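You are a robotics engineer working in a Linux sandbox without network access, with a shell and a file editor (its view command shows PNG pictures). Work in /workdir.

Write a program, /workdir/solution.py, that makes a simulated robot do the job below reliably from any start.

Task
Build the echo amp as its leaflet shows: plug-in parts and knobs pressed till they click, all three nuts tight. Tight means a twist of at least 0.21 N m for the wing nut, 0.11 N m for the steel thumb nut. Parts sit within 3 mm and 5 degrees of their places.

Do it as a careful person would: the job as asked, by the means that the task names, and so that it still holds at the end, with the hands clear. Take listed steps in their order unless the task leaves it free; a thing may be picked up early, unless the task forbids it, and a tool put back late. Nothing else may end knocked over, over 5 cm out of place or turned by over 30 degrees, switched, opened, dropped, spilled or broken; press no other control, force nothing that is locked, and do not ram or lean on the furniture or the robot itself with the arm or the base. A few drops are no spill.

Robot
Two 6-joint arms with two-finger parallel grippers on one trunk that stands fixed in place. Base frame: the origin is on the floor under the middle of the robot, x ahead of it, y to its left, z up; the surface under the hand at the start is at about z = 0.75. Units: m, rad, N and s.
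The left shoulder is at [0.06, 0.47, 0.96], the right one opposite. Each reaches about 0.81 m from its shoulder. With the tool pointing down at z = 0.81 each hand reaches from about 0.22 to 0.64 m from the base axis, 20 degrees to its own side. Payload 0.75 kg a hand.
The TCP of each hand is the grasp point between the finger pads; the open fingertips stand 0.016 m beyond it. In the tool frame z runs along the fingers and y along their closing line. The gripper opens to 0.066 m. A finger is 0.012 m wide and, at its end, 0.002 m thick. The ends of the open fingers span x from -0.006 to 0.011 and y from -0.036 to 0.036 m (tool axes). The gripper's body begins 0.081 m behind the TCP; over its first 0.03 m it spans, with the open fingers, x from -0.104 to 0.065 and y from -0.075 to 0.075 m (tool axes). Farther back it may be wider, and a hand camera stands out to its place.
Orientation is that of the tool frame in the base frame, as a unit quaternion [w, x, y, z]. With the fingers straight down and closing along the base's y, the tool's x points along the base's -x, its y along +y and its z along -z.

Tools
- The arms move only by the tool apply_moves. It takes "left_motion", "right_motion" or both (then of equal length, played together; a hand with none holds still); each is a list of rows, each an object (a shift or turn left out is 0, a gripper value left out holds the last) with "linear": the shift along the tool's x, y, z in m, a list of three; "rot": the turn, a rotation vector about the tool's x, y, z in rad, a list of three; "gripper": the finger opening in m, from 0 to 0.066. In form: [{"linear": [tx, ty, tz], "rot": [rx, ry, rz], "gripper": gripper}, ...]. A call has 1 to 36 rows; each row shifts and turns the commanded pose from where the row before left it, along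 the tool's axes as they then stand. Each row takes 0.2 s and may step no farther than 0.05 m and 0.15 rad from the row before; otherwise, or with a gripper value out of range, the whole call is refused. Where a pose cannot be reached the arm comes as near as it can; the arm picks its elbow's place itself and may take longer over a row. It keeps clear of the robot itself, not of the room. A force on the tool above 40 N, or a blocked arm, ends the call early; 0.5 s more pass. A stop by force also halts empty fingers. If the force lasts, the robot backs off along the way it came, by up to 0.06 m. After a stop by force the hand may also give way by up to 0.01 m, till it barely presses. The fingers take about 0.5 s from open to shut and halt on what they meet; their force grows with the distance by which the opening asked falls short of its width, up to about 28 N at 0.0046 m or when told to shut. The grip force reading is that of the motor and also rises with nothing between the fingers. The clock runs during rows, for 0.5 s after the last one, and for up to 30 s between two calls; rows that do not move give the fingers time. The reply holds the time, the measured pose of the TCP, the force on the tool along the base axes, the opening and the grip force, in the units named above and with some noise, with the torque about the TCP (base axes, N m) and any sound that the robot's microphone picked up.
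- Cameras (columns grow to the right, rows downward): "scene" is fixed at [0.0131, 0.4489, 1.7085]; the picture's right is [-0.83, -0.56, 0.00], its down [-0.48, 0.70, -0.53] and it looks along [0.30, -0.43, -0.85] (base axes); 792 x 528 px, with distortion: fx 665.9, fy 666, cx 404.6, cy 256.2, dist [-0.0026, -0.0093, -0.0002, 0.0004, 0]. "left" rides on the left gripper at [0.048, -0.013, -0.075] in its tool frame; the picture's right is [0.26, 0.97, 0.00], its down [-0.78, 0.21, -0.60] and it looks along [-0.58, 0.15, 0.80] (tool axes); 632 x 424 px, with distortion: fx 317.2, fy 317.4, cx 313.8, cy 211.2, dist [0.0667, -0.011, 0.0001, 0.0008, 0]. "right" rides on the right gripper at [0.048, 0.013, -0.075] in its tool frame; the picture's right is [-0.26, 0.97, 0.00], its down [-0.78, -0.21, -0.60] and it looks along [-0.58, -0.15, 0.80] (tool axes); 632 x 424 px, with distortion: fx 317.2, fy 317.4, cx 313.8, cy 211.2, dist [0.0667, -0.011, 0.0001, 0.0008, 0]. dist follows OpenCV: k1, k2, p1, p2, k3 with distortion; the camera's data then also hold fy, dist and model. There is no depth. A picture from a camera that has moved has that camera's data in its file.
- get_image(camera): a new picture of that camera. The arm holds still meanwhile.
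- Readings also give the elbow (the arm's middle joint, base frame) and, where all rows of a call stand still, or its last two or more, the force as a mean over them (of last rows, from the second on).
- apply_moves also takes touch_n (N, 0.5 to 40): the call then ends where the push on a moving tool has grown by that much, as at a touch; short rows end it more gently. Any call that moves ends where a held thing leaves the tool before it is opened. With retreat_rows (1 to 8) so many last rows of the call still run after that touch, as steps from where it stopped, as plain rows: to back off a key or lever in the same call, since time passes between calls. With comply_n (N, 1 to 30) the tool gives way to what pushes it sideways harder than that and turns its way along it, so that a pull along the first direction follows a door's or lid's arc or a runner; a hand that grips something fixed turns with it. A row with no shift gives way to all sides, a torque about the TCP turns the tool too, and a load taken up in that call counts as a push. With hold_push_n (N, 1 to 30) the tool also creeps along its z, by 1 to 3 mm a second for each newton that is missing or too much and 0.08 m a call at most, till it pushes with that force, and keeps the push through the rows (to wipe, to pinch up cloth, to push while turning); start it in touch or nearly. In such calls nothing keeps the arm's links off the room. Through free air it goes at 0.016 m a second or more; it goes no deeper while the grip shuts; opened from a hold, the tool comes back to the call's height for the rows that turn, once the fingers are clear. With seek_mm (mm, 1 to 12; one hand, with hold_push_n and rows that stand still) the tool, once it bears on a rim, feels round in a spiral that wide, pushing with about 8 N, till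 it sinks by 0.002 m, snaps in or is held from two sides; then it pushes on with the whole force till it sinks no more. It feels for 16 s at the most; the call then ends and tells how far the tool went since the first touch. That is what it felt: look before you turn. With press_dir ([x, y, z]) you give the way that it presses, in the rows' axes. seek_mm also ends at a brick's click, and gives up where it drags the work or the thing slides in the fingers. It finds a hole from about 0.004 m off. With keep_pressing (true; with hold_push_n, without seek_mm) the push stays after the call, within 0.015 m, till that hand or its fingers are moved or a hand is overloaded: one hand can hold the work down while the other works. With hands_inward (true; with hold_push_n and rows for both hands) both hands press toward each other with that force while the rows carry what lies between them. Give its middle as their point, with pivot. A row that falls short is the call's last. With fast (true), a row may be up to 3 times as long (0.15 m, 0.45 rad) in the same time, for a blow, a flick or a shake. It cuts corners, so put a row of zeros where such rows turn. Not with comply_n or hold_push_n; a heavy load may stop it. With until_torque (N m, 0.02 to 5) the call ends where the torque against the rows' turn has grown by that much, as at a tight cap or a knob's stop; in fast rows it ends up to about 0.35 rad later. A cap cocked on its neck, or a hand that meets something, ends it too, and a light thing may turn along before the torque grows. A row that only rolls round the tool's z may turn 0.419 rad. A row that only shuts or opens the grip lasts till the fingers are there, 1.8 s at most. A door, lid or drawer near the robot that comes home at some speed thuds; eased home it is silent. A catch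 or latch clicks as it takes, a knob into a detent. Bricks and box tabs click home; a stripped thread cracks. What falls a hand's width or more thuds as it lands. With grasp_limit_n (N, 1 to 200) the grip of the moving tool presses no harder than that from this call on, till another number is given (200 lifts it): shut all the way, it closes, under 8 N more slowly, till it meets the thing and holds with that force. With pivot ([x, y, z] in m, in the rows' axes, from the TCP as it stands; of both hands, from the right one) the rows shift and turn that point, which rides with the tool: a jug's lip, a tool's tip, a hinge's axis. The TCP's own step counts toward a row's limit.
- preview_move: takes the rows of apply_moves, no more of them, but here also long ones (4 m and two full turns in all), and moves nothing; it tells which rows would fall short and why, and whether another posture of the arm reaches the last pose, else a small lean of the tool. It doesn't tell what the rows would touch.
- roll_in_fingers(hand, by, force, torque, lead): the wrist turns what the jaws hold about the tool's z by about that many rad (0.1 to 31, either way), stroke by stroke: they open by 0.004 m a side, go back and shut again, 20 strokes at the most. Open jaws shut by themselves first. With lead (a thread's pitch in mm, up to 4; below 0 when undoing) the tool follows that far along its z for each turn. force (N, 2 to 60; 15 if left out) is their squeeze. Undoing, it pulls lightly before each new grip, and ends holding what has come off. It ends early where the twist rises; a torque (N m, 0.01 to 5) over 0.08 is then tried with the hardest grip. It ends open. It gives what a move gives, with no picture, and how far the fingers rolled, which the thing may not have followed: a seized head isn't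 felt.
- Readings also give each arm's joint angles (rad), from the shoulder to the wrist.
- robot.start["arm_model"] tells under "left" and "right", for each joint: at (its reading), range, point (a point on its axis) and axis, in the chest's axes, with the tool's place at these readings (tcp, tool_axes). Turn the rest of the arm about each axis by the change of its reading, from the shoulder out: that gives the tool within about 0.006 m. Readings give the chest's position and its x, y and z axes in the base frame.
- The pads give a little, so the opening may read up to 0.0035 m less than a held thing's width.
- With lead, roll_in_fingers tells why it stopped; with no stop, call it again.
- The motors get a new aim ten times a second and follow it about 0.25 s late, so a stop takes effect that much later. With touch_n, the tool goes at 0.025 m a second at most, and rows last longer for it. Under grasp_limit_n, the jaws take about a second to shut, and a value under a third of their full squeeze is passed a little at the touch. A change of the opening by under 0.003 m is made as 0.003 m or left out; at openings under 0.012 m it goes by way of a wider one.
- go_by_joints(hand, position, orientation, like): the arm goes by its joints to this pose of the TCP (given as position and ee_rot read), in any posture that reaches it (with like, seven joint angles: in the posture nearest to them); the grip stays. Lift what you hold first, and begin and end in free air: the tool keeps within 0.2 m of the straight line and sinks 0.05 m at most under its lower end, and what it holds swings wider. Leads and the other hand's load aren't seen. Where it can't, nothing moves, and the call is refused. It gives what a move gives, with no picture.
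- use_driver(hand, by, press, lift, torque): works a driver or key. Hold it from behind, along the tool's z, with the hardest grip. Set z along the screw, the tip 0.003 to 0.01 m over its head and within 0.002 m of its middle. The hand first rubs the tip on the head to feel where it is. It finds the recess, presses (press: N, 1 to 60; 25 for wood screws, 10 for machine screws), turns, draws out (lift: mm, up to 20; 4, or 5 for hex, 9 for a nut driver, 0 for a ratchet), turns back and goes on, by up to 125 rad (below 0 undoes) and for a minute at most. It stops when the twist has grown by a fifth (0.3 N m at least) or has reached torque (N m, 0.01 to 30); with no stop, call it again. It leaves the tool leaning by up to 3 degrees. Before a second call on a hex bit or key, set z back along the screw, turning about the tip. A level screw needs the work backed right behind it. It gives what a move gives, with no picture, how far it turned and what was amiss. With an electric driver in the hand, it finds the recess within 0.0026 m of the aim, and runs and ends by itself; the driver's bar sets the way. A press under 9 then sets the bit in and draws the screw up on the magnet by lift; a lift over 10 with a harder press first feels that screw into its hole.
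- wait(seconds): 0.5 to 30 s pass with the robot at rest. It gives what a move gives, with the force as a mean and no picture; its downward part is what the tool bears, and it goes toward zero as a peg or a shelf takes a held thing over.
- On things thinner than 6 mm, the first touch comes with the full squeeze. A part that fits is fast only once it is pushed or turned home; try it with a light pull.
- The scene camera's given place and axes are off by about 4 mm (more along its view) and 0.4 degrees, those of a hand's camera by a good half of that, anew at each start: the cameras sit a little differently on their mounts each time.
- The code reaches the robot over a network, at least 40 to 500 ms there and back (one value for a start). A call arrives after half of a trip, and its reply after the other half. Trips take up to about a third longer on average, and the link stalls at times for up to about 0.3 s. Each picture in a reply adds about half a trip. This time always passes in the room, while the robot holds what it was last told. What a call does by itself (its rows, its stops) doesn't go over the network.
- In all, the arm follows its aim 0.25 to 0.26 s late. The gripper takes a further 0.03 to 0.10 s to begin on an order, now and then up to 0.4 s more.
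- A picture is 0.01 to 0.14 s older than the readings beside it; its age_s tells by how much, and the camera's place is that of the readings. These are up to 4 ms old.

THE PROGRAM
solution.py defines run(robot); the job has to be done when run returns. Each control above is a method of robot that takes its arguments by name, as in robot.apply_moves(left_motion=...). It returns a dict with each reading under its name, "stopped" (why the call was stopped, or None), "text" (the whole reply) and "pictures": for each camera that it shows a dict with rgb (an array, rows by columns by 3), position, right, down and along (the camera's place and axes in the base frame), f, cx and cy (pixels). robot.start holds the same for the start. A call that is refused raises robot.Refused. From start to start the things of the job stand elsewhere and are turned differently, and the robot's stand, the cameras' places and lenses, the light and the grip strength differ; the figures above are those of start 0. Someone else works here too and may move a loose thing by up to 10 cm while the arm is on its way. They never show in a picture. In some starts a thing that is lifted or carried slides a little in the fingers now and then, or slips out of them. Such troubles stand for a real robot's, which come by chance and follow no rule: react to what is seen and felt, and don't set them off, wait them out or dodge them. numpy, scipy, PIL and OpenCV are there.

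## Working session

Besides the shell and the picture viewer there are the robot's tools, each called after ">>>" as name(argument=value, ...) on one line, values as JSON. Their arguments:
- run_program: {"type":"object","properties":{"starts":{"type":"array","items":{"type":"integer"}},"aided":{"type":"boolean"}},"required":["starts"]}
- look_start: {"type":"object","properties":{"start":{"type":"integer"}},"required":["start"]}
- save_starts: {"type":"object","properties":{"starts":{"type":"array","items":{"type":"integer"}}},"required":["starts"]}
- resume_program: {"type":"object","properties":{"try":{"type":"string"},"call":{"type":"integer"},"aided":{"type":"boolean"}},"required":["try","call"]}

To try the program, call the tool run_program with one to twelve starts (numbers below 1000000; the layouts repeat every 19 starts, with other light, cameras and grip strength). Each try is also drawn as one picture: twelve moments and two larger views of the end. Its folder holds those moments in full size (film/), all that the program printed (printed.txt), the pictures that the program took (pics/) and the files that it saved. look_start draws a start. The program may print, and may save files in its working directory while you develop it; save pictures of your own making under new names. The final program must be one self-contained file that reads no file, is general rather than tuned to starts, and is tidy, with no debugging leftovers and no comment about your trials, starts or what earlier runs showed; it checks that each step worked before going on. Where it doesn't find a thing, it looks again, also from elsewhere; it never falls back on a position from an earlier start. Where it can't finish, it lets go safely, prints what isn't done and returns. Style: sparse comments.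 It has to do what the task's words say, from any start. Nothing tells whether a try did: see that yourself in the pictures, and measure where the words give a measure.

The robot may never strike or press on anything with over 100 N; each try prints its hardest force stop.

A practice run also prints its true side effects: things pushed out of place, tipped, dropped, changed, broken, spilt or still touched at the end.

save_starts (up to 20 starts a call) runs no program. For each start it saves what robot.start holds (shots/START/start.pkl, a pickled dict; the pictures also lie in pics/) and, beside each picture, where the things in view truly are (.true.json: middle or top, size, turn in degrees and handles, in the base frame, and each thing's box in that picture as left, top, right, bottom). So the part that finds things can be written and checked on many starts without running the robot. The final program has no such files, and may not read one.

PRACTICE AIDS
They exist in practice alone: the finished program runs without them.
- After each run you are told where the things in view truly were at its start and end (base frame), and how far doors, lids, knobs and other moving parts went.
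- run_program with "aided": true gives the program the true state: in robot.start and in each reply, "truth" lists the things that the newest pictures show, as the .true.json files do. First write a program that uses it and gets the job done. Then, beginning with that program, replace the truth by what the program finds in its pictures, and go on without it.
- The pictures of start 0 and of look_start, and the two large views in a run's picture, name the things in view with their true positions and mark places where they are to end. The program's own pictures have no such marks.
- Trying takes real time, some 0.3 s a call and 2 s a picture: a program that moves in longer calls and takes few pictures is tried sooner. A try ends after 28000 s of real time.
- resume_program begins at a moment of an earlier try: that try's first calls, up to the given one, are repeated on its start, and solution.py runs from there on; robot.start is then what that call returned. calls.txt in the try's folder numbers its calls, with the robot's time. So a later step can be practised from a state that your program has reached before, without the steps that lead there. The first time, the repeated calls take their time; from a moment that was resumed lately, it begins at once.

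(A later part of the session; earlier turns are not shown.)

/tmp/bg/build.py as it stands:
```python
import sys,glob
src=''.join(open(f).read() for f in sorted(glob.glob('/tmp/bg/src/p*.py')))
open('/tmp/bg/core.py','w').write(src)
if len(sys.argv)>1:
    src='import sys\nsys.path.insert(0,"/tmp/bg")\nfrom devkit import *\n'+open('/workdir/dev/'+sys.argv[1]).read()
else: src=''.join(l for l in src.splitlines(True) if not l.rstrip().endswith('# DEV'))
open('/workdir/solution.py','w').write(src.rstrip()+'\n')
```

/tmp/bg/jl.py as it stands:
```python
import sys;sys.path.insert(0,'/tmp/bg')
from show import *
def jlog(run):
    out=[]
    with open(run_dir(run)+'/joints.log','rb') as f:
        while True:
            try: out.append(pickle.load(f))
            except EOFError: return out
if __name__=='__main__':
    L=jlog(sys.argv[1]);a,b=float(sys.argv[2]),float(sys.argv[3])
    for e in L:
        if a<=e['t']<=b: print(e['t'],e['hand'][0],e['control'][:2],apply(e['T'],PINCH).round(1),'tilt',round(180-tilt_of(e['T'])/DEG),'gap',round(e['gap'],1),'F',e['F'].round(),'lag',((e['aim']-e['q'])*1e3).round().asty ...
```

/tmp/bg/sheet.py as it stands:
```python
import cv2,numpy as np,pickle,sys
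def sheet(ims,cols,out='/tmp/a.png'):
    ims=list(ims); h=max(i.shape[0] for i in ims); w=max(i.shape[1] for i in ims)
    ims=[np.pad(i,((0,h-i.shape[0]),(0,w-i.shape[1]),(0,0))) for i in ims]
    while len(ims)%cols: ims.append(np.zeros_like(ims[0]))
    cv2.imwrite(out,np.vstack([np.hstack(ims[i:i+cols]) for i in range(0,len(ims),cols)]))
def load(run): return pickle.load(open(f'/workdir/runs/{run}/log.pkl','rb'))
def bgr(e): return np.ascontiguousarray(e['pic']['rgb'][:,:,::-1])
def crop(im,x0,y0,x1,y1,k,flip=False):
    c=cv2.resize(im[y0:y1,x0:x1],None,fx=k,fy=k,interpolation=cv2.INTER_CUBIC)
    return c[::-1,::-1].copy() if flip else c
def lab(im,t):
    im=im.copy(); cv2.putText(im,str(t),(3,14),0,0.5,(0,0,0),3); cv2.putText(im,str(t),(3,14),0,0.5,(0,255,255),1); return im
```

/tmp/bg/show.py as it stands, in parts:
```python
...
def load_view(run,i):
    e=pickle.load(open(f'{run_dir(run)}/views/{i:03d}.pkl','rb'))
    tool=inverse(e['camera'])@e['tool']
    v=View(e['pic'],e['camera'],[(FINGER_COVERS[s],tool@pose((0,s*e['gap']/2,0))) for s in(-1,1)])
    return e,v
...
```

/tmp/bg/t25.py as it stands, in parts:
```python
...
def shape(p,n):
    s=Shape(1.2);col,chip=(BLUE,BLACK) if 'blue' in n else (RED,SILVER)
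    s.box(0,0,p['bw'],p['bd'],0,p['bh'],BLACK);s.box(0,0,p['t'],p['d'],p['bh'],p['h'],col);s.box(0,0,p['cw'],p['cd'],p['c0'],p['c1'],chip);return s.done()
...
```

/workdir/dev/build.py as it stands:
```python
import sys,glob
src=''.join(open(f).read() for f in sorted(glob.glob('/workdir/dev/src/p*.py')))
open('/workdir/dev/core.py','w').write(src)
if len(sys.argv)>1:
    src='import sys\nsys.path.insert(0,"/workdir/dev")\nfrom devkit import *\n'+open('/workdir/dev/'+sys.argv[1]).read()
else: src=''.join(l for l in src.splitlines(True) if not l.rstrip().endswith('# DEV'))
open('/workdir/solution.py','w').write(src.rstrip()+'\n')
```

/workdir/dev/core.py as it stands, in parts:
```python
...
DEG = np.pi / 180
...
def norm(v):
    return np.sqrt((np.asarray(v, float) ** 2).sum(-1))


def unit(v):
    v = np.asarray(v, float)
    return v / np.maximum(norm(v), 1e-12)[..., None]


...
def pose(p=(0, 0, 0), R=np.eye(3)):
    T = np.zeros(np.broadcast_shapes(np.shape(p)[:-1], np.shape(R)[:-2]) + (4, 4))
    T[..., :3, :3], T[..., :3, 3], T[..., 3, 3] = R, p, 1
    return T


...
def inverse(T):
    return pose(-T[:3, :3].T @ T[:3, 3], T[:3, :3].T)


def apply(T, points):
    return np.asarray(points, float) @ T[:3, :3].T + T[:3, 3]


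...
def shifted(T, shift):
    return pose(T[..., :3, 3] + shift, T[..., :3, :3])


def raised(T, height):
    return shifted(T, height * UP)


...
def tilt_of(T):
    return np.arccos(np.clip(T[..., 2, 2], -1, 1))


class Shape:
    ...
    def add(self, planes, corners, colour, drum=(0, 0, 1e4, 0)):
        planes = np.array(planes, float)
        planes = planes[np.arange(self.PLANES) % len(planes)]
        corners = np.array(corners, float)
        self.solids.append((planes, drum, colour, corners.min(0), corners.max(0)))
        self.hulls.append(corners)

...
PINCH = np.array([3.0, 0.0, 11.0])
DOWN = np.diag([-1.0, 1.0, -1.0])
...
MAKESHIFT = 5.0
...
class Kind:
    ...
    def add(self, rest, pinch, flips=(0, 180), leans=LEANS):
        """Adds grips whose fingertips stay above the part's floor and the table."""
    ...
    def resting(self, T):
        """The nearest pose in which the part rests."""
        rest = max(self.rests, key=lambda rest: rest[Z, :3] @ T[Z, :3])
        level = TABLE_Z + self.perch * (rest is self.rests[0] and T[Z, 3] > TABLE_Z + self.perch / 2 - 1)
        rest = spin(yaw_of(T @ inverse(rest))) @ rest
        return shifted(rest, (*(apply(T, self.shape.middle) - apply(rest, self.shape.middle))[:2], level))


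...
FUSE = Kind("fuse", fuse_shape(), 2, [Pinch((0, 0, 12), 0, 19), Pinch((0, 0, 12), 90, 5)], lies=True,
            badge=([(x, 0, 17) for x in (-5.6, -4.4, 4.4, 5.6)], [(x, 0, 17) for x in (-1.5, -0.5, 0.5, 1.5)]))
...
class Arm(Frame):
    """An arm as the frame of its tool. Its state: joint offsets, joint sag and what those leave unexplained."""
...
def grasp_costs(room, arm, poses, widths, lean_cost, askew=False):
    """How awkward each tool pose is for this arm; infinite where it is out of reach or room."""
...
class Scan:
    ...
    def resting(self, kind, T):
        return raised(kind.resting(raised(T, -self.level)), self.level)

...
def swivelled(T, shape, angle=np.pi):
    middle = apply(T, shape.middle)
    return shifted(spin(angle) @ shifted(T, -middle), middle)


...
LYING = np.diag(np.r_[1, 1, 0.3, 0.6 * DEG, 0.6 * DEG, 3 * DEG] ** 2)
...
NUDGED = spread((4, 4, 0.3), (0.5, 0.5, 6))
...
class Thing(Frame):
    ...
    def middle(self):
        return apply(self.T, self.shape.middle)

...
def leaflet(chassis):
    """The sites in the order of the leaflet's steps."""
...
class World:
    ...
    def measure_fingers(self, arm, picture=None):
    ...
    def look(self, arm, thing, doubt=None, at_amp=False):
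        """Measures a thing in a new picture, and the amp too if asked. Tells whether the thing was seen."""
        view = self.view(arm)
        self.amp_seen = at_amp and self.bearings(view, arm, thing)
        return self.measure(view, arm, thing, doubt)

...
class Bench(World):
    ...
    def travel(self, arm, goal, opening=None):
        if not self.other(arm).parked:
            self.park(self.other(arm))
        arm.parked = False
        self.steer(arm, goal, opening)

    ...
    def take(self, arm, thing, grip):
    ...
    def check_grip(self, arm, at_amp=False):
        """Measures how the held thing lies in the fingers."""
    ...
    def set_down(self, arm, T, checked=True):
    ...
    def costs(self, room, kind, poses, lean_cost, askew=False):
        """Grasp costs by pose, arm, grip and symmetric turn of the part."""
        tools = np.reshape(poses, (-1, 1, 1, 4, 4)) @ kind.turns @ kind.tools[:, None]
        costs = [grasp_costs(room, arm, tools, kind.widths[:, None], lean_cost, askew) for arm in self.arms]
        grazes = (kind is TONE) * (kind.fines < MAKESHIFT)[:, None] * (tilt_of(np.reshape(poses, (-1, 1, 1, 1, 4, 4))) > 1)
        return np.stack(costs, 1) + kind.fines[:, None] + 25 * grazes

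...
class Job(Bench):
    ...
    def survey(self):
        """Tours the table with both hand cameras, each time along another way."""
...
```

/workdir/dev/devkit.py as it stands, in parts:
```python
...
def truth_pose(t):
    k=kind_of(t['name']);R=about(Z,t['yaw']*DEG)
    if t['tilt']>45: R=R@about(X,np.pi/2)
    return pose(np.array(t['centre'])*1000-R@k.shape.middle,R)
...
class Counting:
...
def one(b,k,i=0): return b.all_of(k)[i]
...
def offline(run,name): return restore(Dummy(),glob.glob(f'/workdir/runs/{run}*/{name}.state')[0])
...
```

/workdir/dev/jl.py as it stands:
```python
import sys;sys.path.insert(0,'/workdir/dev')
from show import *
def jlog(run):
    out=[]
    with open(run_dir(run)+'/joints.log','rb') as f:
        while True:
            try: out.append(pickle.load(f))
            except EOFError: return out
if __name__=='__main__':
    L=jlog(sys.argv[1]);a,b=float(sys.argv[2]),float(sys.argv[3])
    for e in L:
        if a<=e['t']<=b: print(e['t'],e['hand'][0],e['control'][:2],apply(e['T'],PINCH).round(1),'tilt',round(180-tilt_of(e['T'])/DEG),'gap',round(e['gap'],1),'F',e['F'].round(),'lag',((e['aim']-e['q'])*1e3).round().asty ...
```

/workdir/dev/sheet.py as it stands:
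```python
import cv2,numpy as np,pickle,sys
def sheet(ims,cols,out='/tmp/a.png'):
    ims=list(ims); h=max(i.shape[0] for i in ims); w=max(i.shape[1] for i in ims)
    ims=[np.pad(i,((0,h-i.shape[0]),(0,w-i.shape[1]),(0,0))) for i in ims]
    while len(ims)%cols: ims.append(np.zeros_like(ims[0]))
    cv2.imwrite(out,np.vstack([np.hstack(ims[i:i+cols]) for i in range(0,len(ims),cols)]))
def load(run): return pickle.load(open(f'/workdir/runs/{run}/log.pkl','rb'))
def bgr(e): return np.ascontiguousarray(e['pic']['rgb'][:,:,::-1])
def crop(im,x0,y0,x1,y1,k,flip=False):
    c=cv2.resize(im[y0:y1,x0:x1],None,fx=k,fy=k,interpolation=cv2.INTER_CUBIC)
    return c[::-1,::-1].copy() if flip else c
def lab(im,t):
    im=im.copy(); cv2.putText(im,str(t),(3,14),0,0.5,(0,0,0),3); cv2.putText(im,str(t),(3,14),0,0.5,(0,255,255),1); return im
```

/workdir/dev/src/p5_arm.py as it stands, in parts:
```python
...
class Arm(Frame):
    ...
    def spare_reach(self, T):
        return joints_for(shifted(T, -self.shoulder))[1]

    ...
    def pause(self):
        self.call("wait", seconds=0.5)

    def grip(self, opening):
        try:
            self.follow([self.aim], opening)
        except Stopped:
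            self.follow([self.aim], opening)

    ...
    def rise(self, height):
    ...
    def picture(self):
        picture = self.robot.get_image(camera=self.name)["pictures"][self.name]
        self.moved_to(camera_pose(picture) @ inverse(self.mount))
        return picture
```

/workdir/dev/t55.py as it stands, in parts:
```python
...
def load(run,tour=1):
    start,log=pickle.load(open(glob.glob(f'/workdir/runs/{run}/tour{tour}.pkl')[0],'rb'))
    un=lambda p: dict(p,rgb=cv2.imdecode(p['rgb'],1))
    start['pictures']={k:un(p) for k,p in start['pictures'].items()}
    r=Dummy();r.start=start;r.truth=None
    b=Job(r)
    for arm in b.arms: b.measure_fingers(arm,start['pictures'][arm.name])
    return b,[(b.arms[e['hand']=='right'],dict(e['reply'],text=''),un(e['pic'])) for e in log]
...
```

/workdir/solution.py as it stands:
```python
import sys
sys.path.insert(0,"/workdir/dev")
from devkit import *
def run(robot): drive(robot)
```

```bash
cd /workdir/dev; cat src/p2_parts.py | sed -n 95,307p; cat src/p6_room.py
```

```text
    s.drum(0, 0, 27.1, 2.6, 24.2, COPPER, rims=(1,), sides=False)
    s.drum(0, 0, 21, 0, 26, COPPER, rims=(), sides=False)
    return s.done()


def disc_shape():
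    s = Shape(1.5)
    s.drum(0, 0, 23, 0, 2, STEEL, rims=(1,), sides=False)
    s.drum(0, 0, 8, 2, 8.7, STEEL)
    s.spot(0, 0, 3.45, 8.7, BORE)
    return s.done()


def wing_shape():
    s = Shape(1.2)
    s.drum(0, 0, 6.5, 0, 9, STEEL)
    s.spot(0, 0, 3.2, 9, BORE)
    for i in (-1, 1):
        s.box(11 * i, 0, 10, 2.4, 3, 13, STEEL)
    return s.done()


def nut_shape():
    s = Shape(1.2)
    s.drum(0, 0, 6.95, 2, 10, STEEL)
    s.drum(0, 0, 5.3, 0, 2, STEEL, rims=(0,))
    s.spot(0, 0, 2.8, 10, BORE)
    return s.done()


def knob_shape():
    s = Shape(1.2)
    s.drum(0, 0, 9.5, 0, 14.8, BLACK)
    s.drum(0, 0, 8.6, 14.8, 16, BLACK, rims=(), sides=False)
    s.spot(0, 0, 7.55, 16, SILVER)
    return s.done()


def cap_shape():
    s = Shape(1.2)
    s.drum(0, 0, 7.9, 0.4, 25.3, NAVY)
    s.drum(0, 0, 6.9, 0, 25.95, NAVY, rims=(), sides=False)
    s.spot(0, 0, 6.0, 26, SILVER)
    return s.done()


def relay_shape():
    s = Shape(1.2)
    s.box(0, 0, 15, 18.8, 0, 16.8, ORANGE)
    return s.done()


def fuse_shape():
    s = Shape(1.2)
    s.box(0, 0, 18.8, 4.8, 0, 17, YELLOW)
    for i in (-1, 1):
        s.box(5 * i, 0, 3.2, 1.7, 17, 17.05, SILVER)
    return s.done()


def sink_shape():
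    s = Shape(2.0)
    s.box(0, 0, 40, 2.9, 0, 32, STEEL)
    for x in np.linspace(-19.4, 19.4, 9):
        s.box(x, 0, 1.26, 14, 0, 32, STEEL)
    return s.done()


def module_shape(colour, chip):
    s = Shape(1.2)
    s.box(0, 0, 7.2, 25.4, 0, 7.7, BLACK)
    s.box(0, 0, 1.6, 26, 7.7, 30.5, colour)
    s.box(0, 0, 5.4, 12, 15, 26, chip)
    return s.done()


def rack_shape():
    s = Shape(2.0)
    s.box(0, 0, 46, 46, -4, 0, SLATE)
    s.frame(0, 0, 15, 34, 3, 0, 4, SLATE)
    return s.done()


# A finger's cross sections from its tip back: z, x from and to, and its inner and outer face.
FINGER = [(16, -1.3, 7.5, 0, 2), (-15, -12.5, 15, 3, 15.1), (-45, -26, 29, 3, 27), (-78, -26, 29, 0, 30)]


def finger_shape(side, margin):
    s = Shape(1.5)
    rings = [[(x, side * u, z + margin) for x in (x0 - margin, min(x1, 19) + margin) for u in (inner, outer + margin)]
             for z, x0, x1, inner, outer in FINGER]
    for near, far in zip(rings, rings[1:]):
        s.wedge(near + far, BLACK)
    for k in (0, 3):
        s.line(rings[0][k], rings[1][k])
    s.line(rings[0][0], rings[0][2])
    return s.done()


TIP = 16.0
PINCH = np.array([3.0, 0.0, 11.0])
DOWN = np.diag([-1.0, 1.0, -1.0])
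YAWS = spin(np.arange(24) * np.pi / 12)
MAKESHIFT = 5.0
LEANS = (0, 8, -8, 16, -16, 24, -24, 32, -32, 40, -40, 48, -48)


Pinch = namedtuple("Pinch", "point heading width fine cant slack floor", defaults=(0, 0, 9, None))
Grip = namedtuple("Grip", "T width fine slack")


def skewed(point, width, length):
    """Pinches that meet a block's faces at a slant. It turns toward them by some angle as the fingers shut."""
    return [Pinch(point, heading, np.abs(about(Z, heading * DEG)[X, :2]) @ (width, length), MAKESHIFT)
            for heading in (-62, -28, 28, 62)]


class Kind:
    """A sort of part.

    It stands on a perch or, if it lies, may lie on its side; falls are the axes and angles by which it can end up tipped.
    Let go at the teeter angle, it rights itself. The badge holds silver points of its top, and plain points;
    an empty one means that only the outline tells the top.
    """

    def __init__(self, name, shape, turns, pinches, lies=False, falls=(), teeter=0, weight=0, ahead=3, perch=0, badge=None):
        self.name, self.shape, self.lies, self.weight = name, shape, lies, weight
        self.ahead, self.perch, self.badge = ahead, perch, badge
        self.turns, self.flip = spin(np.arange(turns) * 2 * np.pi / turns), self.tipped(X, 180)
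        self.rests = [np.eye(4)] + [self.tipped(*fall) for fall in [(X, 90)] * lies + list(falls)]
        self.teeters = [self.tipped(X, angle) for angle in (-teeter, teeter) if teeter]
        self.usual = raised(self.poses(self.rests[:1 + lies]), perch)
        self.grips = []
        for pinch in pinches:
            self.add(self.rests[0], pinch, (0, 180)[:1 + turns % 2], LEANS[:9 if lies else None])
            if len(self.rests) > 1 and turns > 1 and pinch.fine < MAKESHIFT:
                self.add(self.flip, pinch, (0,), LEANS[:5])
            for rest in self.rests[1:]:
                if tilt_of(rest) < 2.5 and abs((rest @ spin(pinch.heading * DEG))[Z, X]) < 0.1:
                    self.add(rest, pinch)
        if lies:
            width, _, length = shape.high - shape.low
            self.add(self.rests[1], Pinch(shape.middle, 90, length, 1), leans=LEANS[:1 if turns > 2 else None])
            for pinch in skewed(shape.middle, width, length):
                self.add(self.rests[1], pinch)
        self.tools, self.widths, self.fines, _ = (np.array(column) for column in zip(*self.grips))

    def tipped(self, axis, angle):
        R = about(axis, angle * DEG)
        return pose(-(np.vstack(self.shape.hulls) @ R[Z]).min() * UP, R)

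    def add(self, rest, pinch, flips=(0, 180), leans=LEANS):
        """Adds grips whose fingertips stay above the part's floor and the table."""
        outline = [(-2, 0, TIP), (8, 0, TIP), (-7, 0, 1), (11, 0, 1)]
        for flip, lean in itertools.product(flips, leans):
            R = about(Z, (pinch.heading + flip - 90) * DEG) @ DOWN @ about(X, pinch.cant * DEG) @ about(Y, lean * DEG)
            from_below = R[:, Z] @ rest[:3, Z] > 0.1
            point = apply(self.flip, pinch.point) if from_below else pinch.point
            T = pose(apply(rest, point) - R @ (self.ahead, 0, PINCH[Z]), R)
            if pinch.floor and from_below:
                continue
            if pinch.floor:
                T = shifted(T, max(pinch.floor - apply(inverse(rest) @ T, outline)[:, Z].min(), 0) * rest[:3, Z])
            T = raised(T, max(0.8 - self.perch * (rest is self.rests[0]) - apply(T, outline)[:, Z].min(), 0))
            self.grips.append(Grip(inverse(rest) @ T, pinch.width, pinch.fine, pinch.slack))

    def poses(self, rests):
        """The distinct ways to turn the part in these rests, with its middle over the origin."""
        poses = np.concatenate([YAWS[:24 // len(self.turns) if abs(rest[Z, Z]) > 0.9 else 24] @ rest for rest in rests])
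        return shifted(poses, poses[:, :3, :3] @ self.shape.middle * (-1, -1, 0))

    def resting(self, T):
        """The nearest pose in which the part rests."""
        rest = max(self.rests, key=lambda rest: rest[Z, :3] @ T[Z, :3])
        level = TABLE_Z + self.perch * (rest is self.rests[0] and T[Z, 3] > TABLE_Z + self.perch / 2 - 1)
        rest = spin(yaw_of(T @ inverse(rest))) @ rest
        return shifted(rest, (*(apply(T, self.shape.middle) - apply(rest, self.shape.middle))[:2], level))


CHASSIS = Kind("chassis", chassis_shape(), 1, [Pinch((0, -46, 22), 0, 8), Pinch((0, -46, 22), 90, 24, 1.5)])
RING = Kind("ring transformer", ring_shape(), 24, [Pinch((0, 0, 13), 0, 56)], falls=[(X, 90)], teeter=34, weight=2.0)
DISC = Kind("clamp disc", disc_shape(), 24, [Pinch((0, 0, 7.8), 0, 16)])
WING = Kind("wing nut", wing_shape(), 2, [Pinch((0, 0, 8), 90, 13), Pinch((0, 0, 9), 0, 32, 2)]
            + [Pinch((0, 0, 8), 90 + off, 13.5, MAKESHIFT + (off / 30) ** 2) for off in (-42, -25, 25, 42)]
            + [Pinch((0, 0, 9), off, 31.5, MAKESHIFT + 1) for off in (-17, 17)],
            falls=[(X, 90)], ahead=1.0)
TONE = Kind("tone board", tone_shape(), 1, [Pinch((x, 0, 9.5), 90, 13.5, slack=5, floor=4.3) for x in (-19, 19)]
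            + [Pinch((x, -1.5, 9.5), 0, 13.5, abs(x) / 19, slack=4.5, floor=4.3) for x, _ in SHAFTS]
            + [Pinch((x, 0, 22), 0, 6, MAKESHIFT + (x / 30) ** 2, floor=15) for x, _ in SHAFTS],
            falls=[(X, -103), (X, 103)], teeter=39, perch=1.0)
MAIN = Kind("main board", main_shape(), 1, [Pinch((14, 0, 2.5), 90, 56), Pinch((14, 0.5, 6), 90, 54, 1.5, floor=1.4),
                                            Pinch((-12, -0.5, 7.6), 0, 11.5, 3, slack=5, floor=2.3)]
            + [Pinch((14, 0, -0.4), 90, 56, 0.5, cant) for cant in (-8, 8)], perch=11.0)
CAP = Kind("capacitor", cap_shape(), 24, [Pinch((0, 0, 17), 0, 16)], lies=True,
           badge=([(x, y, 26) for x in (-2, 2) for y in (-2, 2)], [(x, 7, z) for x in (-3, 3) for z in (6, 20)]))
RELAY = Kind("relay", relay_shape(), 2, [Pinch((0, 0, 12), 0, 15), Pinch((0, 0, 12), 90, 19)]
             + skewed((0, 0, 10), 15, 19), falls=[(X, 90), (Y, 90)])
FUSE = Kind("fuse", fuse_shape(), 2, [Pinch((0, 0, 12), 0, 19), Pinch((0, 0, 12), 90, 5)], lies=True,
            badge=([(x, 0, 17) for x in (-5.6, -4.4, 4.4, 5.6)], [(x, 0, 17) for x in (-1.5, -0.5, 0.5, 1.5)]))
SINK = Kind("heat sink", sink_shape(), 2, [Pinch((0, 0, 21), 0, 40), Pinch((0, 0, 24), 90, 14)], lies=True)
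MODULE_PINCHES = [Pinch((0, 0, 22), 0, 5), Pinch((0, 0, 24), 90, 24)]
BLUE_MODULE = Kind("blue module", module_shape(BLUE, BLACK), 2, MODULE_PINCHES, falls=[(Y, 92)], perch=4.0)
RED_MODULE = Kind("red module", module_shape(RED, SILVER), 2, MODULE_PINCHES, falls=[(Y, 92)], perch=4.0)
RACK = rack_shape()
HOOD = Kind("hood", hood_shape(), 1, [Pinch((0, 6, 83), 90, 9)], weight=2.5)
NUT = Kind("thumb nut", nut_shape(), 24, [Pinch((0, 0, 6.5), 0, 14)], falls=[(X, 90)], ahead=1.0, badge=())
KNOB = Kind("knob", knob_shape(), 24, [Pinch((0, 0, 9), 0, 19)], falls=[(X, 90), (X, 180)],
            badge=([(x, y, 16) for x in (-3, 3) for y in (-3, 3)], [(x, 8.5, z) for x in (-4, 4) for z in (4, 11)]))
# In the order in which they are looked for.
KIT = {HOOD: 1, MAIN: 1, TONE: 1, RING: 1, SINK: 1, DISC: 1, BLUE_MODULE: 1, RED_MODULE: 1, RELAY: 1, CAP: 2, FUSE: 1,
       KNOB: 4, WING: 1, NUT: 2}


# ---------------------------------------------------------------- room to move

def skin(near, far, pace):
    """Points on the sides of a frustum between two rectangles (z, x from, x to, y from, y to)."""
    points = []
    for z, x0, x1, y0, y1 in np.linspace(near, far, int(abs(far[0] - near[0]) / pace) + 2):
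        points += [(x, y, z) for x in np.linspace(x0, x1, int((x1 - x0) / pace) + 2) for y in (y0, y1)]
        points += [(x, y, z) for y in np.linspace(y0, y1, int((y1 - y0) / pace) + 2)[1:-1] for x in (x0, x1)]
    return np.array(points)


def block(x0, x1, y0, y1, z0, z1, pace=11):
    axes = [np.linspace(a, b, int((b - a) / pace) + 2) for a, b in ((x0, x1), (y0, y1))]
    return np.r_[[(x, y, z1) for x in axes[0] for y in axes[1]], skin((z0, x0, x1, y0, y1), (z1, x0, x1, y0, y1), 22)]


TIP_POINTS = skin((16, -3, 9, 0, 2.3), (-15, -13, 16, 0, 15.5), 3.5)
SHANK_POINTS = np.r_[skin(FINGER[1], FINGER[2], 7), skin(FINGER[2], FINGER[3], 12)]
BODY_POINTS = np.r_[block(-20, 32, -75, 75, -110, -78), block(40, 66, -27, 27, -95, -68),
                    block(-104, -60, -22, 22, -135, -88), block(-40, 40, -40, 40, -230, -110, 40)]
BODY_CORNERS = BODY_POINTS[ConvexHull(BODY_POINTS).vertices]
TRUNK_X = 150
TIGHT, EASY, WIDE = (1, 3, 7), (4, 8, 14), (14, 14, 22)


class Room:
    """A height map of the table and what stands on it, also grown sideways by some margins."""

    CORNER, SIZE = np.array([100, -900]), (850, 1700)

    def __init__(self, ground, bodies):
        self.maps = {0: ground.copy()}
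        self.maps[0][:TRUNK_X - self.CORNER[X]] = 1100
        for shape, T in bodies:
            for hull in shape.hulls:
                self.stamp(self.maps[0], apply(T, hull))
        grown = self.maps[0]
        for margin in range(1, max(WIDE) + 1):
            grown = cv2.dilate(grown, cv2.getStructuringElement(cv2.MORPH_CROSS if margin % 2 == 0 else cv2.MORPH_RECT, (3, 3)))
            if margin in TIGHT + EASY + WIDE:
                self.maps[margin] = grown
        self.radii = cv2.distanceTransform((self.maps[0] == TABLE_Z).astype(np.uint8), cv2.DIST_L2, 3)

    @classmethod
    def stamp(cls, heights, points):
        cells = np.clip((points[:, :2] - cls.CORNER).round().astype(np.int32), 0, np.array(cls.SIZE) - 1)
        low, high = cells.min(0), cells.max(0) + 1
        mask = np.zeros(high - low, np.uint8)
        cv2.fillConvexPoly(mask, cv2.convexHull(np.ascontiguousarray((cells - low)[:, ::-1])), 1)
        patch = heights[low[0]:high[0], low[1]:high[1]]
        np.maximum(patch, mask * np.float32(points[:, Z].max()), out=patch)

    @classmethod
    def cells(cls, points):
        return tuple(np.clip((points[..., k] - cls.CORNER[k] + 0.5).astype(np.int32), 0, cls.SIZE[k] - 1) for k in (X, Y))

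    def above(self, poses, points, margin):
        """For each pose, how far the lowest of its points stays above the map."""
        batches = (placed(np.float32(poses[k:k + 200]), np.float32(points)) for k in range(0, len(poses), 200))
        return np.concatenate([(batch[..., Z] - self.maps[margin][self.cells(batch)]).min(1) for batch in batches])

    def clearance(self, poses, opening, margins):
        """For each tool pose, how far the hand could still sink."""
        least = self.above(poses, BODY_POINTS, margins[2]) - margins[2]
        for side in (-1, 1):
            fingers = shifted(poses, side * np.reshape(opening, (-1, 1)) / 2 * poses[:, :3, Y])
            for points, margin, spare in ((TIP_POINTS, margins[0], -1.5), (SHANK_POINTS, margins[1], margins[1])):
                least = np.minimum(least, self.above(fingers, points * (1, side, 1), margin) - spare)
        return least

    def free_radius(self, points):
        """How far these points are from the nearest thing or table edge."""
        return self.radii[self.cells(points)]

    def opening(self, T, grip):
        """The widest handy opening for a grip with the tool at T."""
        for slack, margins in ((9, EASY), (7, EASY), (5, EASY), (5, TIGHT), (4, TIGHT), (3, TIGHT)):
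            opening = opening_for(grip.width, min(slack, grip.slack))
            if self.clearance(T[None], opening, margins)[0] >= 0:
                break
        return opening


def opening_for(width, slack):
    return np.minimum(66.0, width + 2 * slack)


def grasp_costs(room, arm, poses, widths, lean_cost, askew=False):
    """How awkward each tool pose is for this arm; infinite where it is out of reach or room."""
    shape, poses = poses.shape[:-2], poses.reshape(-1, 4, 4)
    widths, lean = np.broadcast_to(widths, shape).ravel(), np.pi - tilt_of(poses)
    cost = np.full(len(poses), np.inf)
    cant = np.maximum(np.abs(poses[:, Z, Y]) - 0.15, 0)
    left = np.nonzero((lean < 56 * DEG) & (cant <= 0.45 * askew))[0]
    left = left[(poses[left, X, :3] @ BODY_CORNERS.T).min(1) + poses[left, X, 3] > TRUNK_X + 25]
    spare = np.minimum(arm.spare_reach(poses[left]), arm.spare_reach(raised(poses[left], 40)) + 2)
    left, spare = left[spare > 14], spare[spare > 14]
    cost[left] = lean_cost * (lean[left] / (16 * DEG)) ** 2 + 2 * np.maximum(1 - spare / 50, 0) ** 2 + 20 * cant[left]
    for slack, margins, fine in ((7, EASY, 1.0), (4, EASY, 2.0), (3, TIGHT, np.inf)):
        if len(left):
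            left = left[room.clearance(poses[left], opening_for(widths[left], slack), margins) < 0]
            cost[left] += fine
    return cost.reshape(shape)


def hoisted(arm, T, height, drawn_in, least_x):
    """T lifted to a height and drawn toward the shoulder as far as the reach asks, or farther, but kept off the trunk."""
    T = raised(T, max(height - T[Z, 3], 0))
    wrist = apply(T, (0, 0, -HAND_LENGTH)) - arm.shoulder
    most = np.sqrt(max((STRETCH - 22) ** 2 - wrist[Z] ** 2, 1)) - drawn_in
    T = shifted(T, -np.r_[unit(wrist[:2]), 0] * max(norm(wrist[:2]) - most, 0))
    return shifted(T, (max(least_x - T[X, 3], 0), 0, 0))


def route(room, arm, goal, opening, cargo):
    """Joint angles that lead to the goal over everything; cargo holds points of what the hand carries."""
    start, best = arm.T, (-np.inf, None)
    ways = itertools.product((825, 855, 890, 930, 980, 1040), (0, 60, 130, 200), (0, 60, 130, 200), (0, TRUNK_X + 150))
    for height, first_in, last_in, least_x in sorted(ways, key=lambda way: way[0] + sum(way[1:]) / 4):
        A, B = hoisted(arm, start, height, first_in, least_x), hoisted(arm, goal, height, last_in, least_x)
        if min(arm.spare_reach(A), arm.spare_reach(B)) < -10:
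            continue
        a, b = arm.joints(A), arm.joints(B)
        path = arm.line(start, A) + list(np.linspace(a, b, int(np.abs(b - a).max() / 0.04) + 2)) + arm.line(B, goal)
        poses = shifted(chain(np.array(path) + arm.bend(a))[0], arm.shoulder)
        away = np.minimum(*(np.maximum(norm((poses - end)[:, :2, 3]), 100 * norm((poses - end)[:, :3, :3]).max(1))
                            for end in (start, goal)))
        off_table = len(cargo) and poses[:, X, 3].min() < min(start[X, 3], goal[X, 3], TABLE_EDGE + 20) - 8
        spare = -5.0 if off_table else np.inf
        for chosen, margins, rise in ((away > 20, WIDE, 22), ((away > 6) & (away <= 20), EASY, 8)):
            if chosen.any() and spare > best[0]:
                spare = min(spare, room.clearance(poses[chosen], opening, margins).min() - rise)
                if len(cargo):
                    spare = min(spare, room.above(poses[chosen], cargo, margins[1]).min() - rise)
        if spare > best[0]:
            best = spare, arm.line(start, A, 40) + [a, b] + arm.line(B, goal, 40)
        if spare > 0:
            break
    if best[0] < -15:
        raise Failed("no free way for the arm")
    return best[1]
```

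```bash
cd /workdir/dev; sed -i 's/for s in(-1,1)\])$/for s in(-1,1)],np.ones(3,"f"))/' show.py; python3 jl.py 069_start269 598 622; ls ../runs/069_start269/pics | grep right.png | awk -F_ '$1>503 && $1<520'; python3 - <<'E'
import cv2,glob,numpy as np
fs=[f for f in sorted(glob.glob('/workdir/runs/069_start269/pics/*right.png')) if 503<int(f.split('/')[-1].split('_')[0])<522]
import pickle
ims=[cv2.imread(f) for f in fs]+[pickle.load(open(f'/workdir/runs/069_start269/views/{i:03d}.pkl','rb'))['pic']['rgb'][...,::-1] for i in (55,56)]
ims+=[0*ims[0]]*(-len(ims)%2)
cv2.imwrite('/tmp/a.png',np.vstack([np.hstack(ims[i:i+2]) for i in range(0,len(ims),2)]))
E
ls ../runs/069_start269/film
```

```text
598.2 r go [389.3 -21.2 800.3] tilt 9 gap 63.6 F [ 2.  3. -6.] lag [  1 -43  -6  -1  -5   0]  
604.4 r ap [ 650.  -324.9  775.2] tilt 32 gap 63.6 F [-19.  -1.   2.] lag [  1  -6 -16   2   5   6]  
605.1 r ap [ 650.1 -324.9  775.3] tilt 32 gap 63.6 F [-19.  -1.   4.] lag [  1  -6 -16   2   5   6]  
614.2 r ap [ 676.2 -228.7  796.6] tilt 40 gap 63.6 F [-16.  -4.   3.] lag [  3  -6 -21   1   8   4]  
615.0 r ap [ 676.6 -228.6  797. ] tilt 40 gap 63.6 F [-16.  -3.   3.] lag [  3  -6 -19   1   8   4]  
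615.9 r ap [ 676.7 -228.7  797.2] tilt 40 gap 42.5 F [-17.  -4.   4.] lag [  3  -7 -17   5   6  -3]  
616.9 r go [ 678.4 -225.3  798.9] tilt 39 gap 42.5 F [-16.  -3.   5.] lag [  3  -4 -22  -5  -1  -2]  
617.7 r go [ 675.6 -225.1  769.5] tilt 40 gap 42.5 F [1. 0. 3.] lag [ -4  -6  -1  14  -5 -11]  
618.7 r go [ 676.5 -227.6  769.3] tilt 39 gap 42.5 F [-6. -2. -3.] lag [  4 -32 -18  -9   4   7]  
619.5 r go [ 677.  -225.4  757.8] tilt 40 gap 42.5 F [4. 0. 4.] lag [-3 -5 -5  2 -2  5]  
620.5 r ap [ 676.4 -224.9  756.8] tilt 40 gap 0.0 F [ 3. -1.  5.] lag [-3 -6 -6 -2  0  1]  
621.6 r wa [ 676.4 -224.9  756.8] tilt 40 gap 0.0 F [2. 0. 6.] lag [-4 -6 -7 -2  0  1]  
512_right.png
516_right.png
518_right.png
00_0s.png
01_37s.png
02_66s.png
03_139s.png
04_199s.png
05_248s.png
06_340s.png
07_419s.png
08_581s.png
09_809s.png
10_906s.png
11_1019s.png
```

View /tmp/a.png

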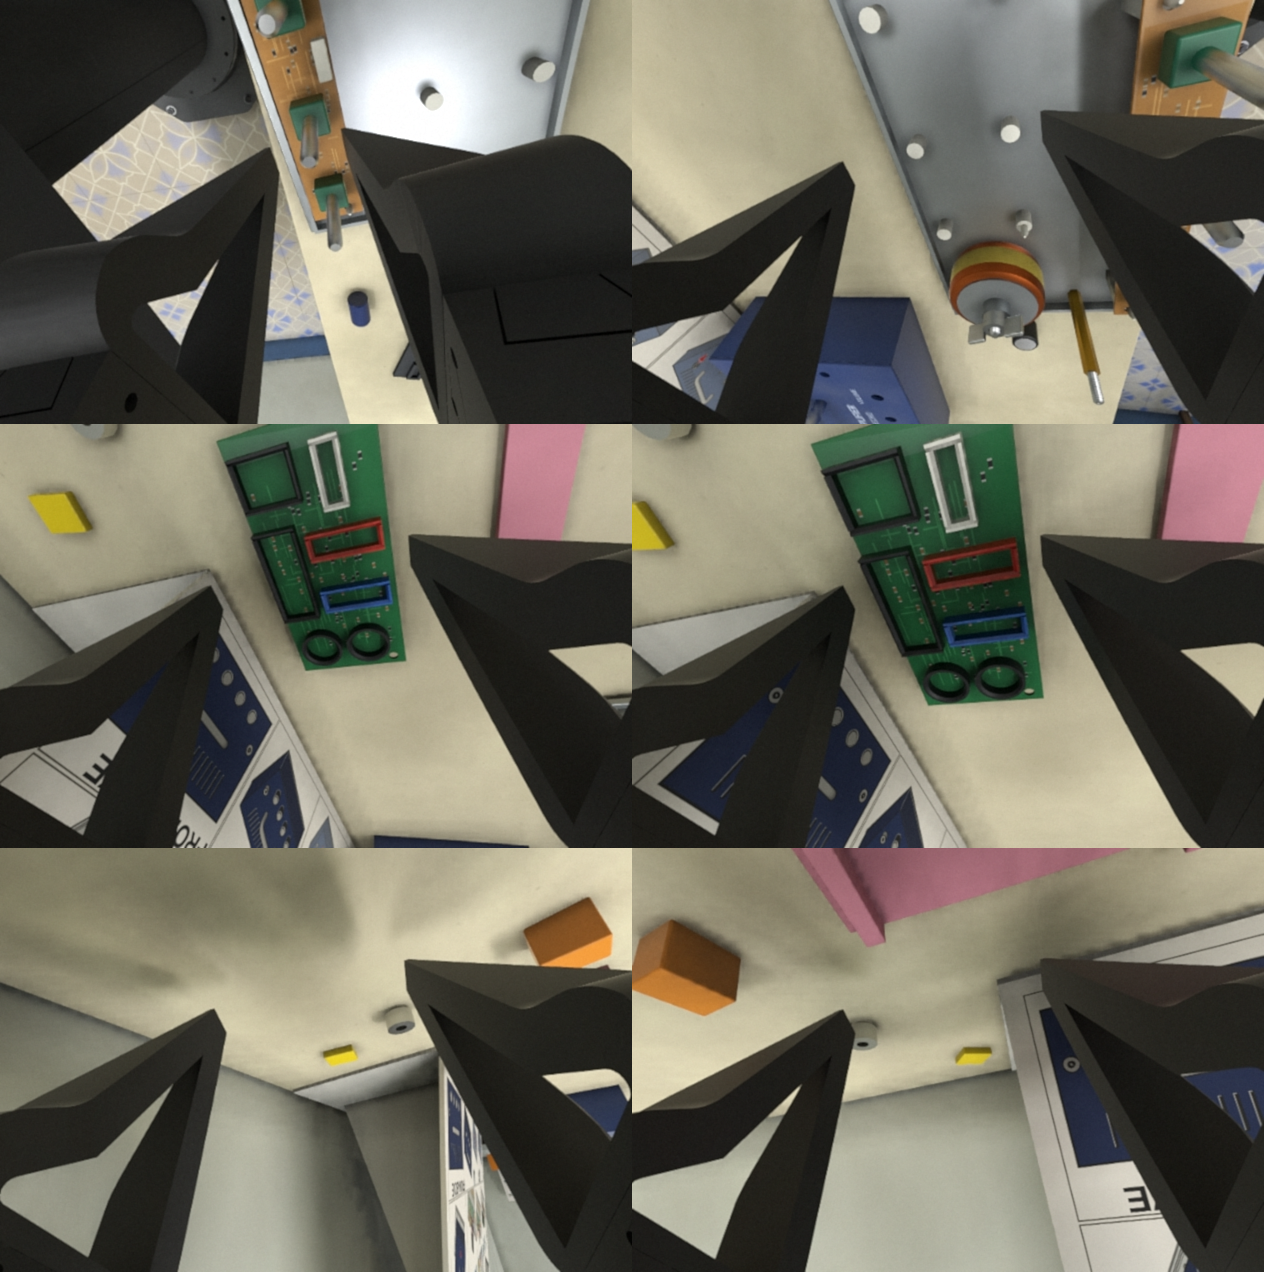

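```bash
cd /workdir/dev; cat > pc.py <<'E'
# pc.py run t0 t1 [x0 x1 y0 y1 zoom] : the program's pictures in a time span
import cv2,glob,numpy as np,sys
d=glob.glob(f'/workdir/runs/{sys.argv[1]}*')[0]
ts=[float(l.split()[1]) for l in open(d+'/calls.txt') if 'get_image' in l]
fs=sorted([f for f in glob.glob(d+'/pics/*.png') if not f.split('/')[-1].startswith('000')],key=lambda f:int(f.split('/')[-1].split('_')[0]))
assert len(ts)==len(fs),(len(ts),len(fs))
ims=[cv2.imread(f) for f,t in zip(fs,ts) if float(sys.argv[2])<=t<=float(sys.argv[3])];print([t for t in ts if float(sys.argv[2])<=t<=float(sys.argv[3])])
if len(sys.argv)>4: x0,x1,y0,y1,z=map(int,sys.argv[4:9]);ims=[cv2.resize(i[y0:y1,x0:x1],None,fx=z,fy=z,interpolation=cv2.INTER_CUBIC) for i in ims]
n=min(len(ims),max(1,1300//ims[0].shape[1]));ims+=[0*ims[0]]*(-len(ims)%n)
cv2.imwrite('/tmp/a.png',np.vstack([np.hstack(ims[i:i+n]) for i in range(0,len(ims),n)]))
E
python3 pc.py 069_start269 610 622; python3 - <<'E'
from devkit import *
for run in('069_start269','067_start250','069_start273','069_start263'):
    b=offline(run,glob.glob(f'/workdir/runs/{run}/s7_*.state')[0].split('/')[-1][:-6]);f=one(b,FUSE);arm=b.arms[1]
    print(run,f.middle.round(1),'long axis',f.T[:3,X].round(2),'dir from shoulder',unit(f.middle-arm.shoulder).round(2), 'dist',norm((f.middle-arm.shoulder)[:2]).round())
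    room=b.room([f]);c=b.costs(room,FUSE,f.T,.3)[0][1]
    for g,t in sorted(np.argwhere(np.isfinite(c)),key=lambda i:c[tuple(i)])[:12]:
        T=f.T@FUSE.turns[t]@FUSE.tools[g]
        print('  ',g,t,round(c[g,t],1),'w',round(FUSE.widths[g],1),'lean',round(180-tilt_of(T)/DEG),'y',T[:3,Y].round(2),'z',T[:3,Z].round(2),'spare',arm.spare_reach(T).round(), 'tips low',apply(T,[(-1.3,0,16),(7.5,0,16)])[:,2].round(1)-750)
E
```

```text
[616.0, 617.8]
069_start269 [ 694.5 -206.9  752.3] long axis [-0.49 -0.87 -0.  ] dir from shoulder [ 0.88  0.37 -0.29] dist 687.0
067_start250 [ 676.4 -226.5  752.2] long axis [-0.99  0.14  0.  ] dir from shoulder [ 0.89  0.35 -0.3 ] dist 663.0
   128 0 7.1 w 24.6 lean 40 y [ 0.81 -0.59 -0.  ] z [ 0.38  0.52 -0.77] spare 33.0 tips low [1.1 6.7]
   126 0 9.7 w 24.6 lean 32 y [ 0.81 -0.59 -0.  ] z [ 0.31  0.43 -0.85] spare 25.0 tips low [1.  5.7]
   90 0 10.0 w 23.9 lean 40 y [-0.34  0.94  0.  ] z [ 0.6   0.22 -0.77] spare 39.0 tips low [6.6 1. ]
   116 0 10.1 w 24.6 lean 40 y [-0.81  0.59  0.  ] z [ 0.38  0.52 -0.77] spare 32.0 tips low [6.6 1. ]
   118 0 10.9 w 24.6 lean 48 y [-0.81  0.59  0.  ] z [ 0.44  0.6  -0.67] spare 35.0 tips low [7.5 1. ]
069_start273 [ 701.6 -246.5  752.4] long axis [-0.79  0.61 -0.  ] dir from shoulder [ 0.9   0.31 -0.29] dist 679.0
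   102 0 7.4 w 23.9 lean 40 y [-0.17 -0.99  0.  ] z [ 0.63 -0.11 -0.77] spare 24.0 tips low [1.3 6.9]
   90 0 7.5 w 23.9 lean 40 y [ 0.17  0.99 -0.  ] z [ 0.63 -0.11 -0.77] spare 22.0 tips low [6.8 1.1]
   116 0 10.0 w 24.6 lean 40 y [-0.41  0.91 -0.  ] z [ 0.59  0.26 -0.77] spare 38.0 tips low [6.8 1.1]
   92 0 11.1 w 23.9 lean 48 y [ 0.17  0.99 -0.  ] z [ 0.73 -0.12 -0.67] spare 28.0 tips low [7.7 1.2]
069_start263 [ 610.7 -303.   752.5] long axis [0.98 0.22 0.  ] dir from shoulder [ 0.9   0.27 -0.34] dist 575.0
   115 0 6.9 w 24.6 lean 40 y [ 0.96 -0.26  0.  ] z [ 0.17  0.62 -0.77] spare 57.0 tips low [1.3 7. ]
   89 0 6.9 w 23.9 lean 40 y [ 0.65 -0.76  0.  ] z [ 0.49  0.42 -0.77] spare 51.0 tips low [1.3 7. ]
   113 0 9.2 w 24.6 lean 32 y [ 0.96 -0.26  0.  ] z [ 0.14  0.51 -0.85] spare 59.0 tips low [1.3 5.9]
   87 0 9.2 w 23.9 lean 32 y [ 0.65 -0.76  0.  ] z [ 0.4   0.35 -0.85] spare 65.0 tips low [1.3 5.9]
   129 0 9.9 w 24.6 lean 40 y [-0.96  0.26 -0.  ] z [ 0.17  0.62 -0.77] spare 58.0 tips low [6.9 1.2]
   103 0 9.9 w 23.9 lean 40 y [-0.65  0.76 -0.  ] z [ 0.49  0.42 -0.77] spare 52.0 tips low [6.9 1.2]
```

View /tmp/a.png

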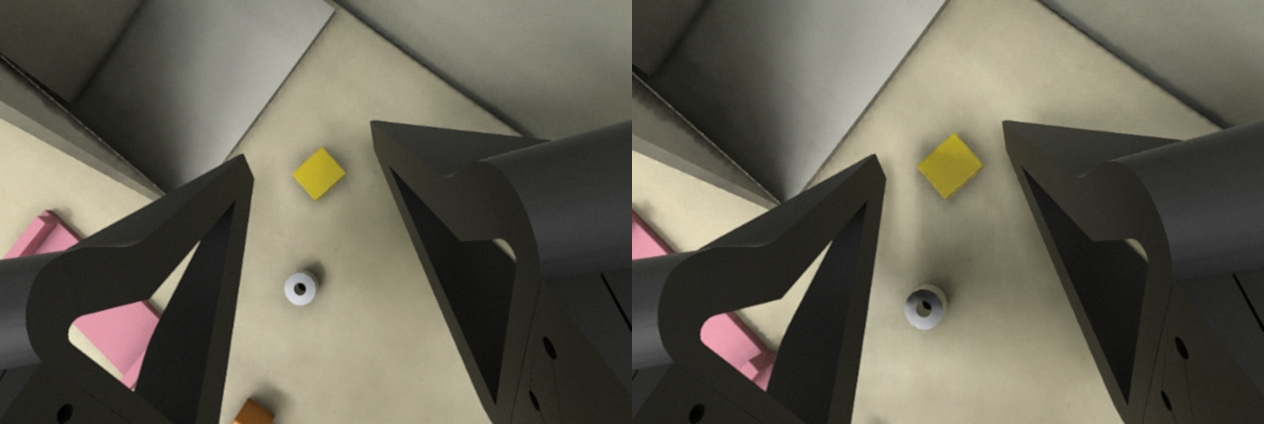

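```bash
cd /workdir/dev
cat > e22.py <<'E'
import random
def run(robot):
    sys.stdout=open('log.txt','w',buffering=1)
    rng=random.Random(int(robot.start['pictures']['scene']['rgb'].sum()))
    b=Job(Counting(robot));Job.keep=lambda *a:None
    for arm in b.arms: b.measure_fingers(arm,robot.start['pictures'][arm.name])
    b.survey();b.sites=leaflet(b.chassis)
    arm=b.arms[1];home=one(b,FUSE).T;LIM=[200];res=open('res.txt','w',buffering=1)
    _call=Arm.call
    def call(self,control,**k):
        if control=='apply_moves' and self is arm: k['grasp_limit_n']=LIM[0] if self.opening==0 else 200
        _call(self,control,**k)
    Arm.call=call
    def truth():
        for t in b.robot.truth or []:
            if 'fuse' in t['name']: return t
    t0=time.time();off=None
    for n in range(60):
        if time.time()-t0>700: break
        f=one(b,FUSE);room=b.room([f]);c=b.costs(room,FUSE,f.T,.0)[0][1]
        P=f.T@FUSE.turns[None]@FUSE.tools[:,None];lean=180-tilt_of(P)/DEG
        ok=np.argwhere(np.isfinite(c)&(FUSE.fines>=MAKESHIFT)[:,None]&(lean>30)&(lean<42)&(c<6.5))
        if not len(ok): print('none');break
        g,t=ok[rng.randrange(len(ok))];f.local=f.local@FUSE.turns[t];G=FUSE.grips[g]
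        LIM[0]=rng.choice([200,5]);beyond=rng.choice([-2,0,0,2])
        T=f.T@G.T;fw=unit(T[:3,Z]*(1,1,0));G=G._replace(T=inverse(f.T)@shifted(T,beyond*fw))
        before=None;out='ok';gap=-1;slid=-1
        try:
            b.travel(arm,raised(f.T@G.T,42),45);b.look(arm,f,NUDGED);before=np.array(truth()['centre'])*1000;off=f.middle-before
            out='miss';b.take(arm,f,G);gap=arm.gap
            out='lift';arm.rise(20);b.check_grip(arm)
            out='carry';room=b.room([f])
            poses=np.array([swivelled(home,f.shape,a) for a in np.arange(0,6.28,.1)])
            poses=np.array([FUSE.resting(p) if (p[2,:3]@f.T[2,:3])>0 else FUSE.resting(p@FUSE.turns[1]) for p in poses])
            cs=grasp_costs(room,arm,poses@inverse(f.local),G.width,0.3)
            k=rng.choice(list(np.nonzero(cs<cs.min()+1.5)[0]))
            b.travel(arm,shifted(raised(arm.T,40),(-30,30,0)));b.travel(arm,raised(poses[k]@inverse(f.local),25));b.check_grip(arm)
            slid=norm(apply(f.local@G.T,PINCH)-PINCH);gap2=arm.gap
            out='down';b.set_down(arm,poses[k],False);out='ok'
        except Failed as e:
            print('FAIL',e)
            arm.held,arm.load=None,0.
            with suppress(Failed): arm.pause();arm.grip(50);arm.rise(90)
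            arm.picture();tr=truth()
            if tr is None:
                b.travel(arm,pose(home[:3,3]+(-20,0,190),DOWN),66);arm.picture();tr=truth()
            d=np.array(tr['centre'])*1000-before if tr and before is not None else np.zeros(3)
            print(LIM[0],beyond,round(G.width,1),round(lean[g,t]),out,round(gap,1),'moved fw',round(d@fw,1),'side',round(norm(d-(d@fw)*fw),1),file=res)
            if tr is None: break
            if f in b.things: b.things.remove(f)
            f=b.add(FUSE,FUSE.resting(shifted(truth_pose(tr),off if off is not None else 0)),LYING+NUDGED);f.top_known=True;b.lost.clear()
            continue
        print(LIM[0],beyond,round(G.width,1),round(lean[g,t]),out,round(gap,1),round(gap2,1),'slid',round(slid,1),file=res)
    sys.stdout=OUT;print('trials',n)
E
python3 build.py e22.py
```

```text
(no output)
```

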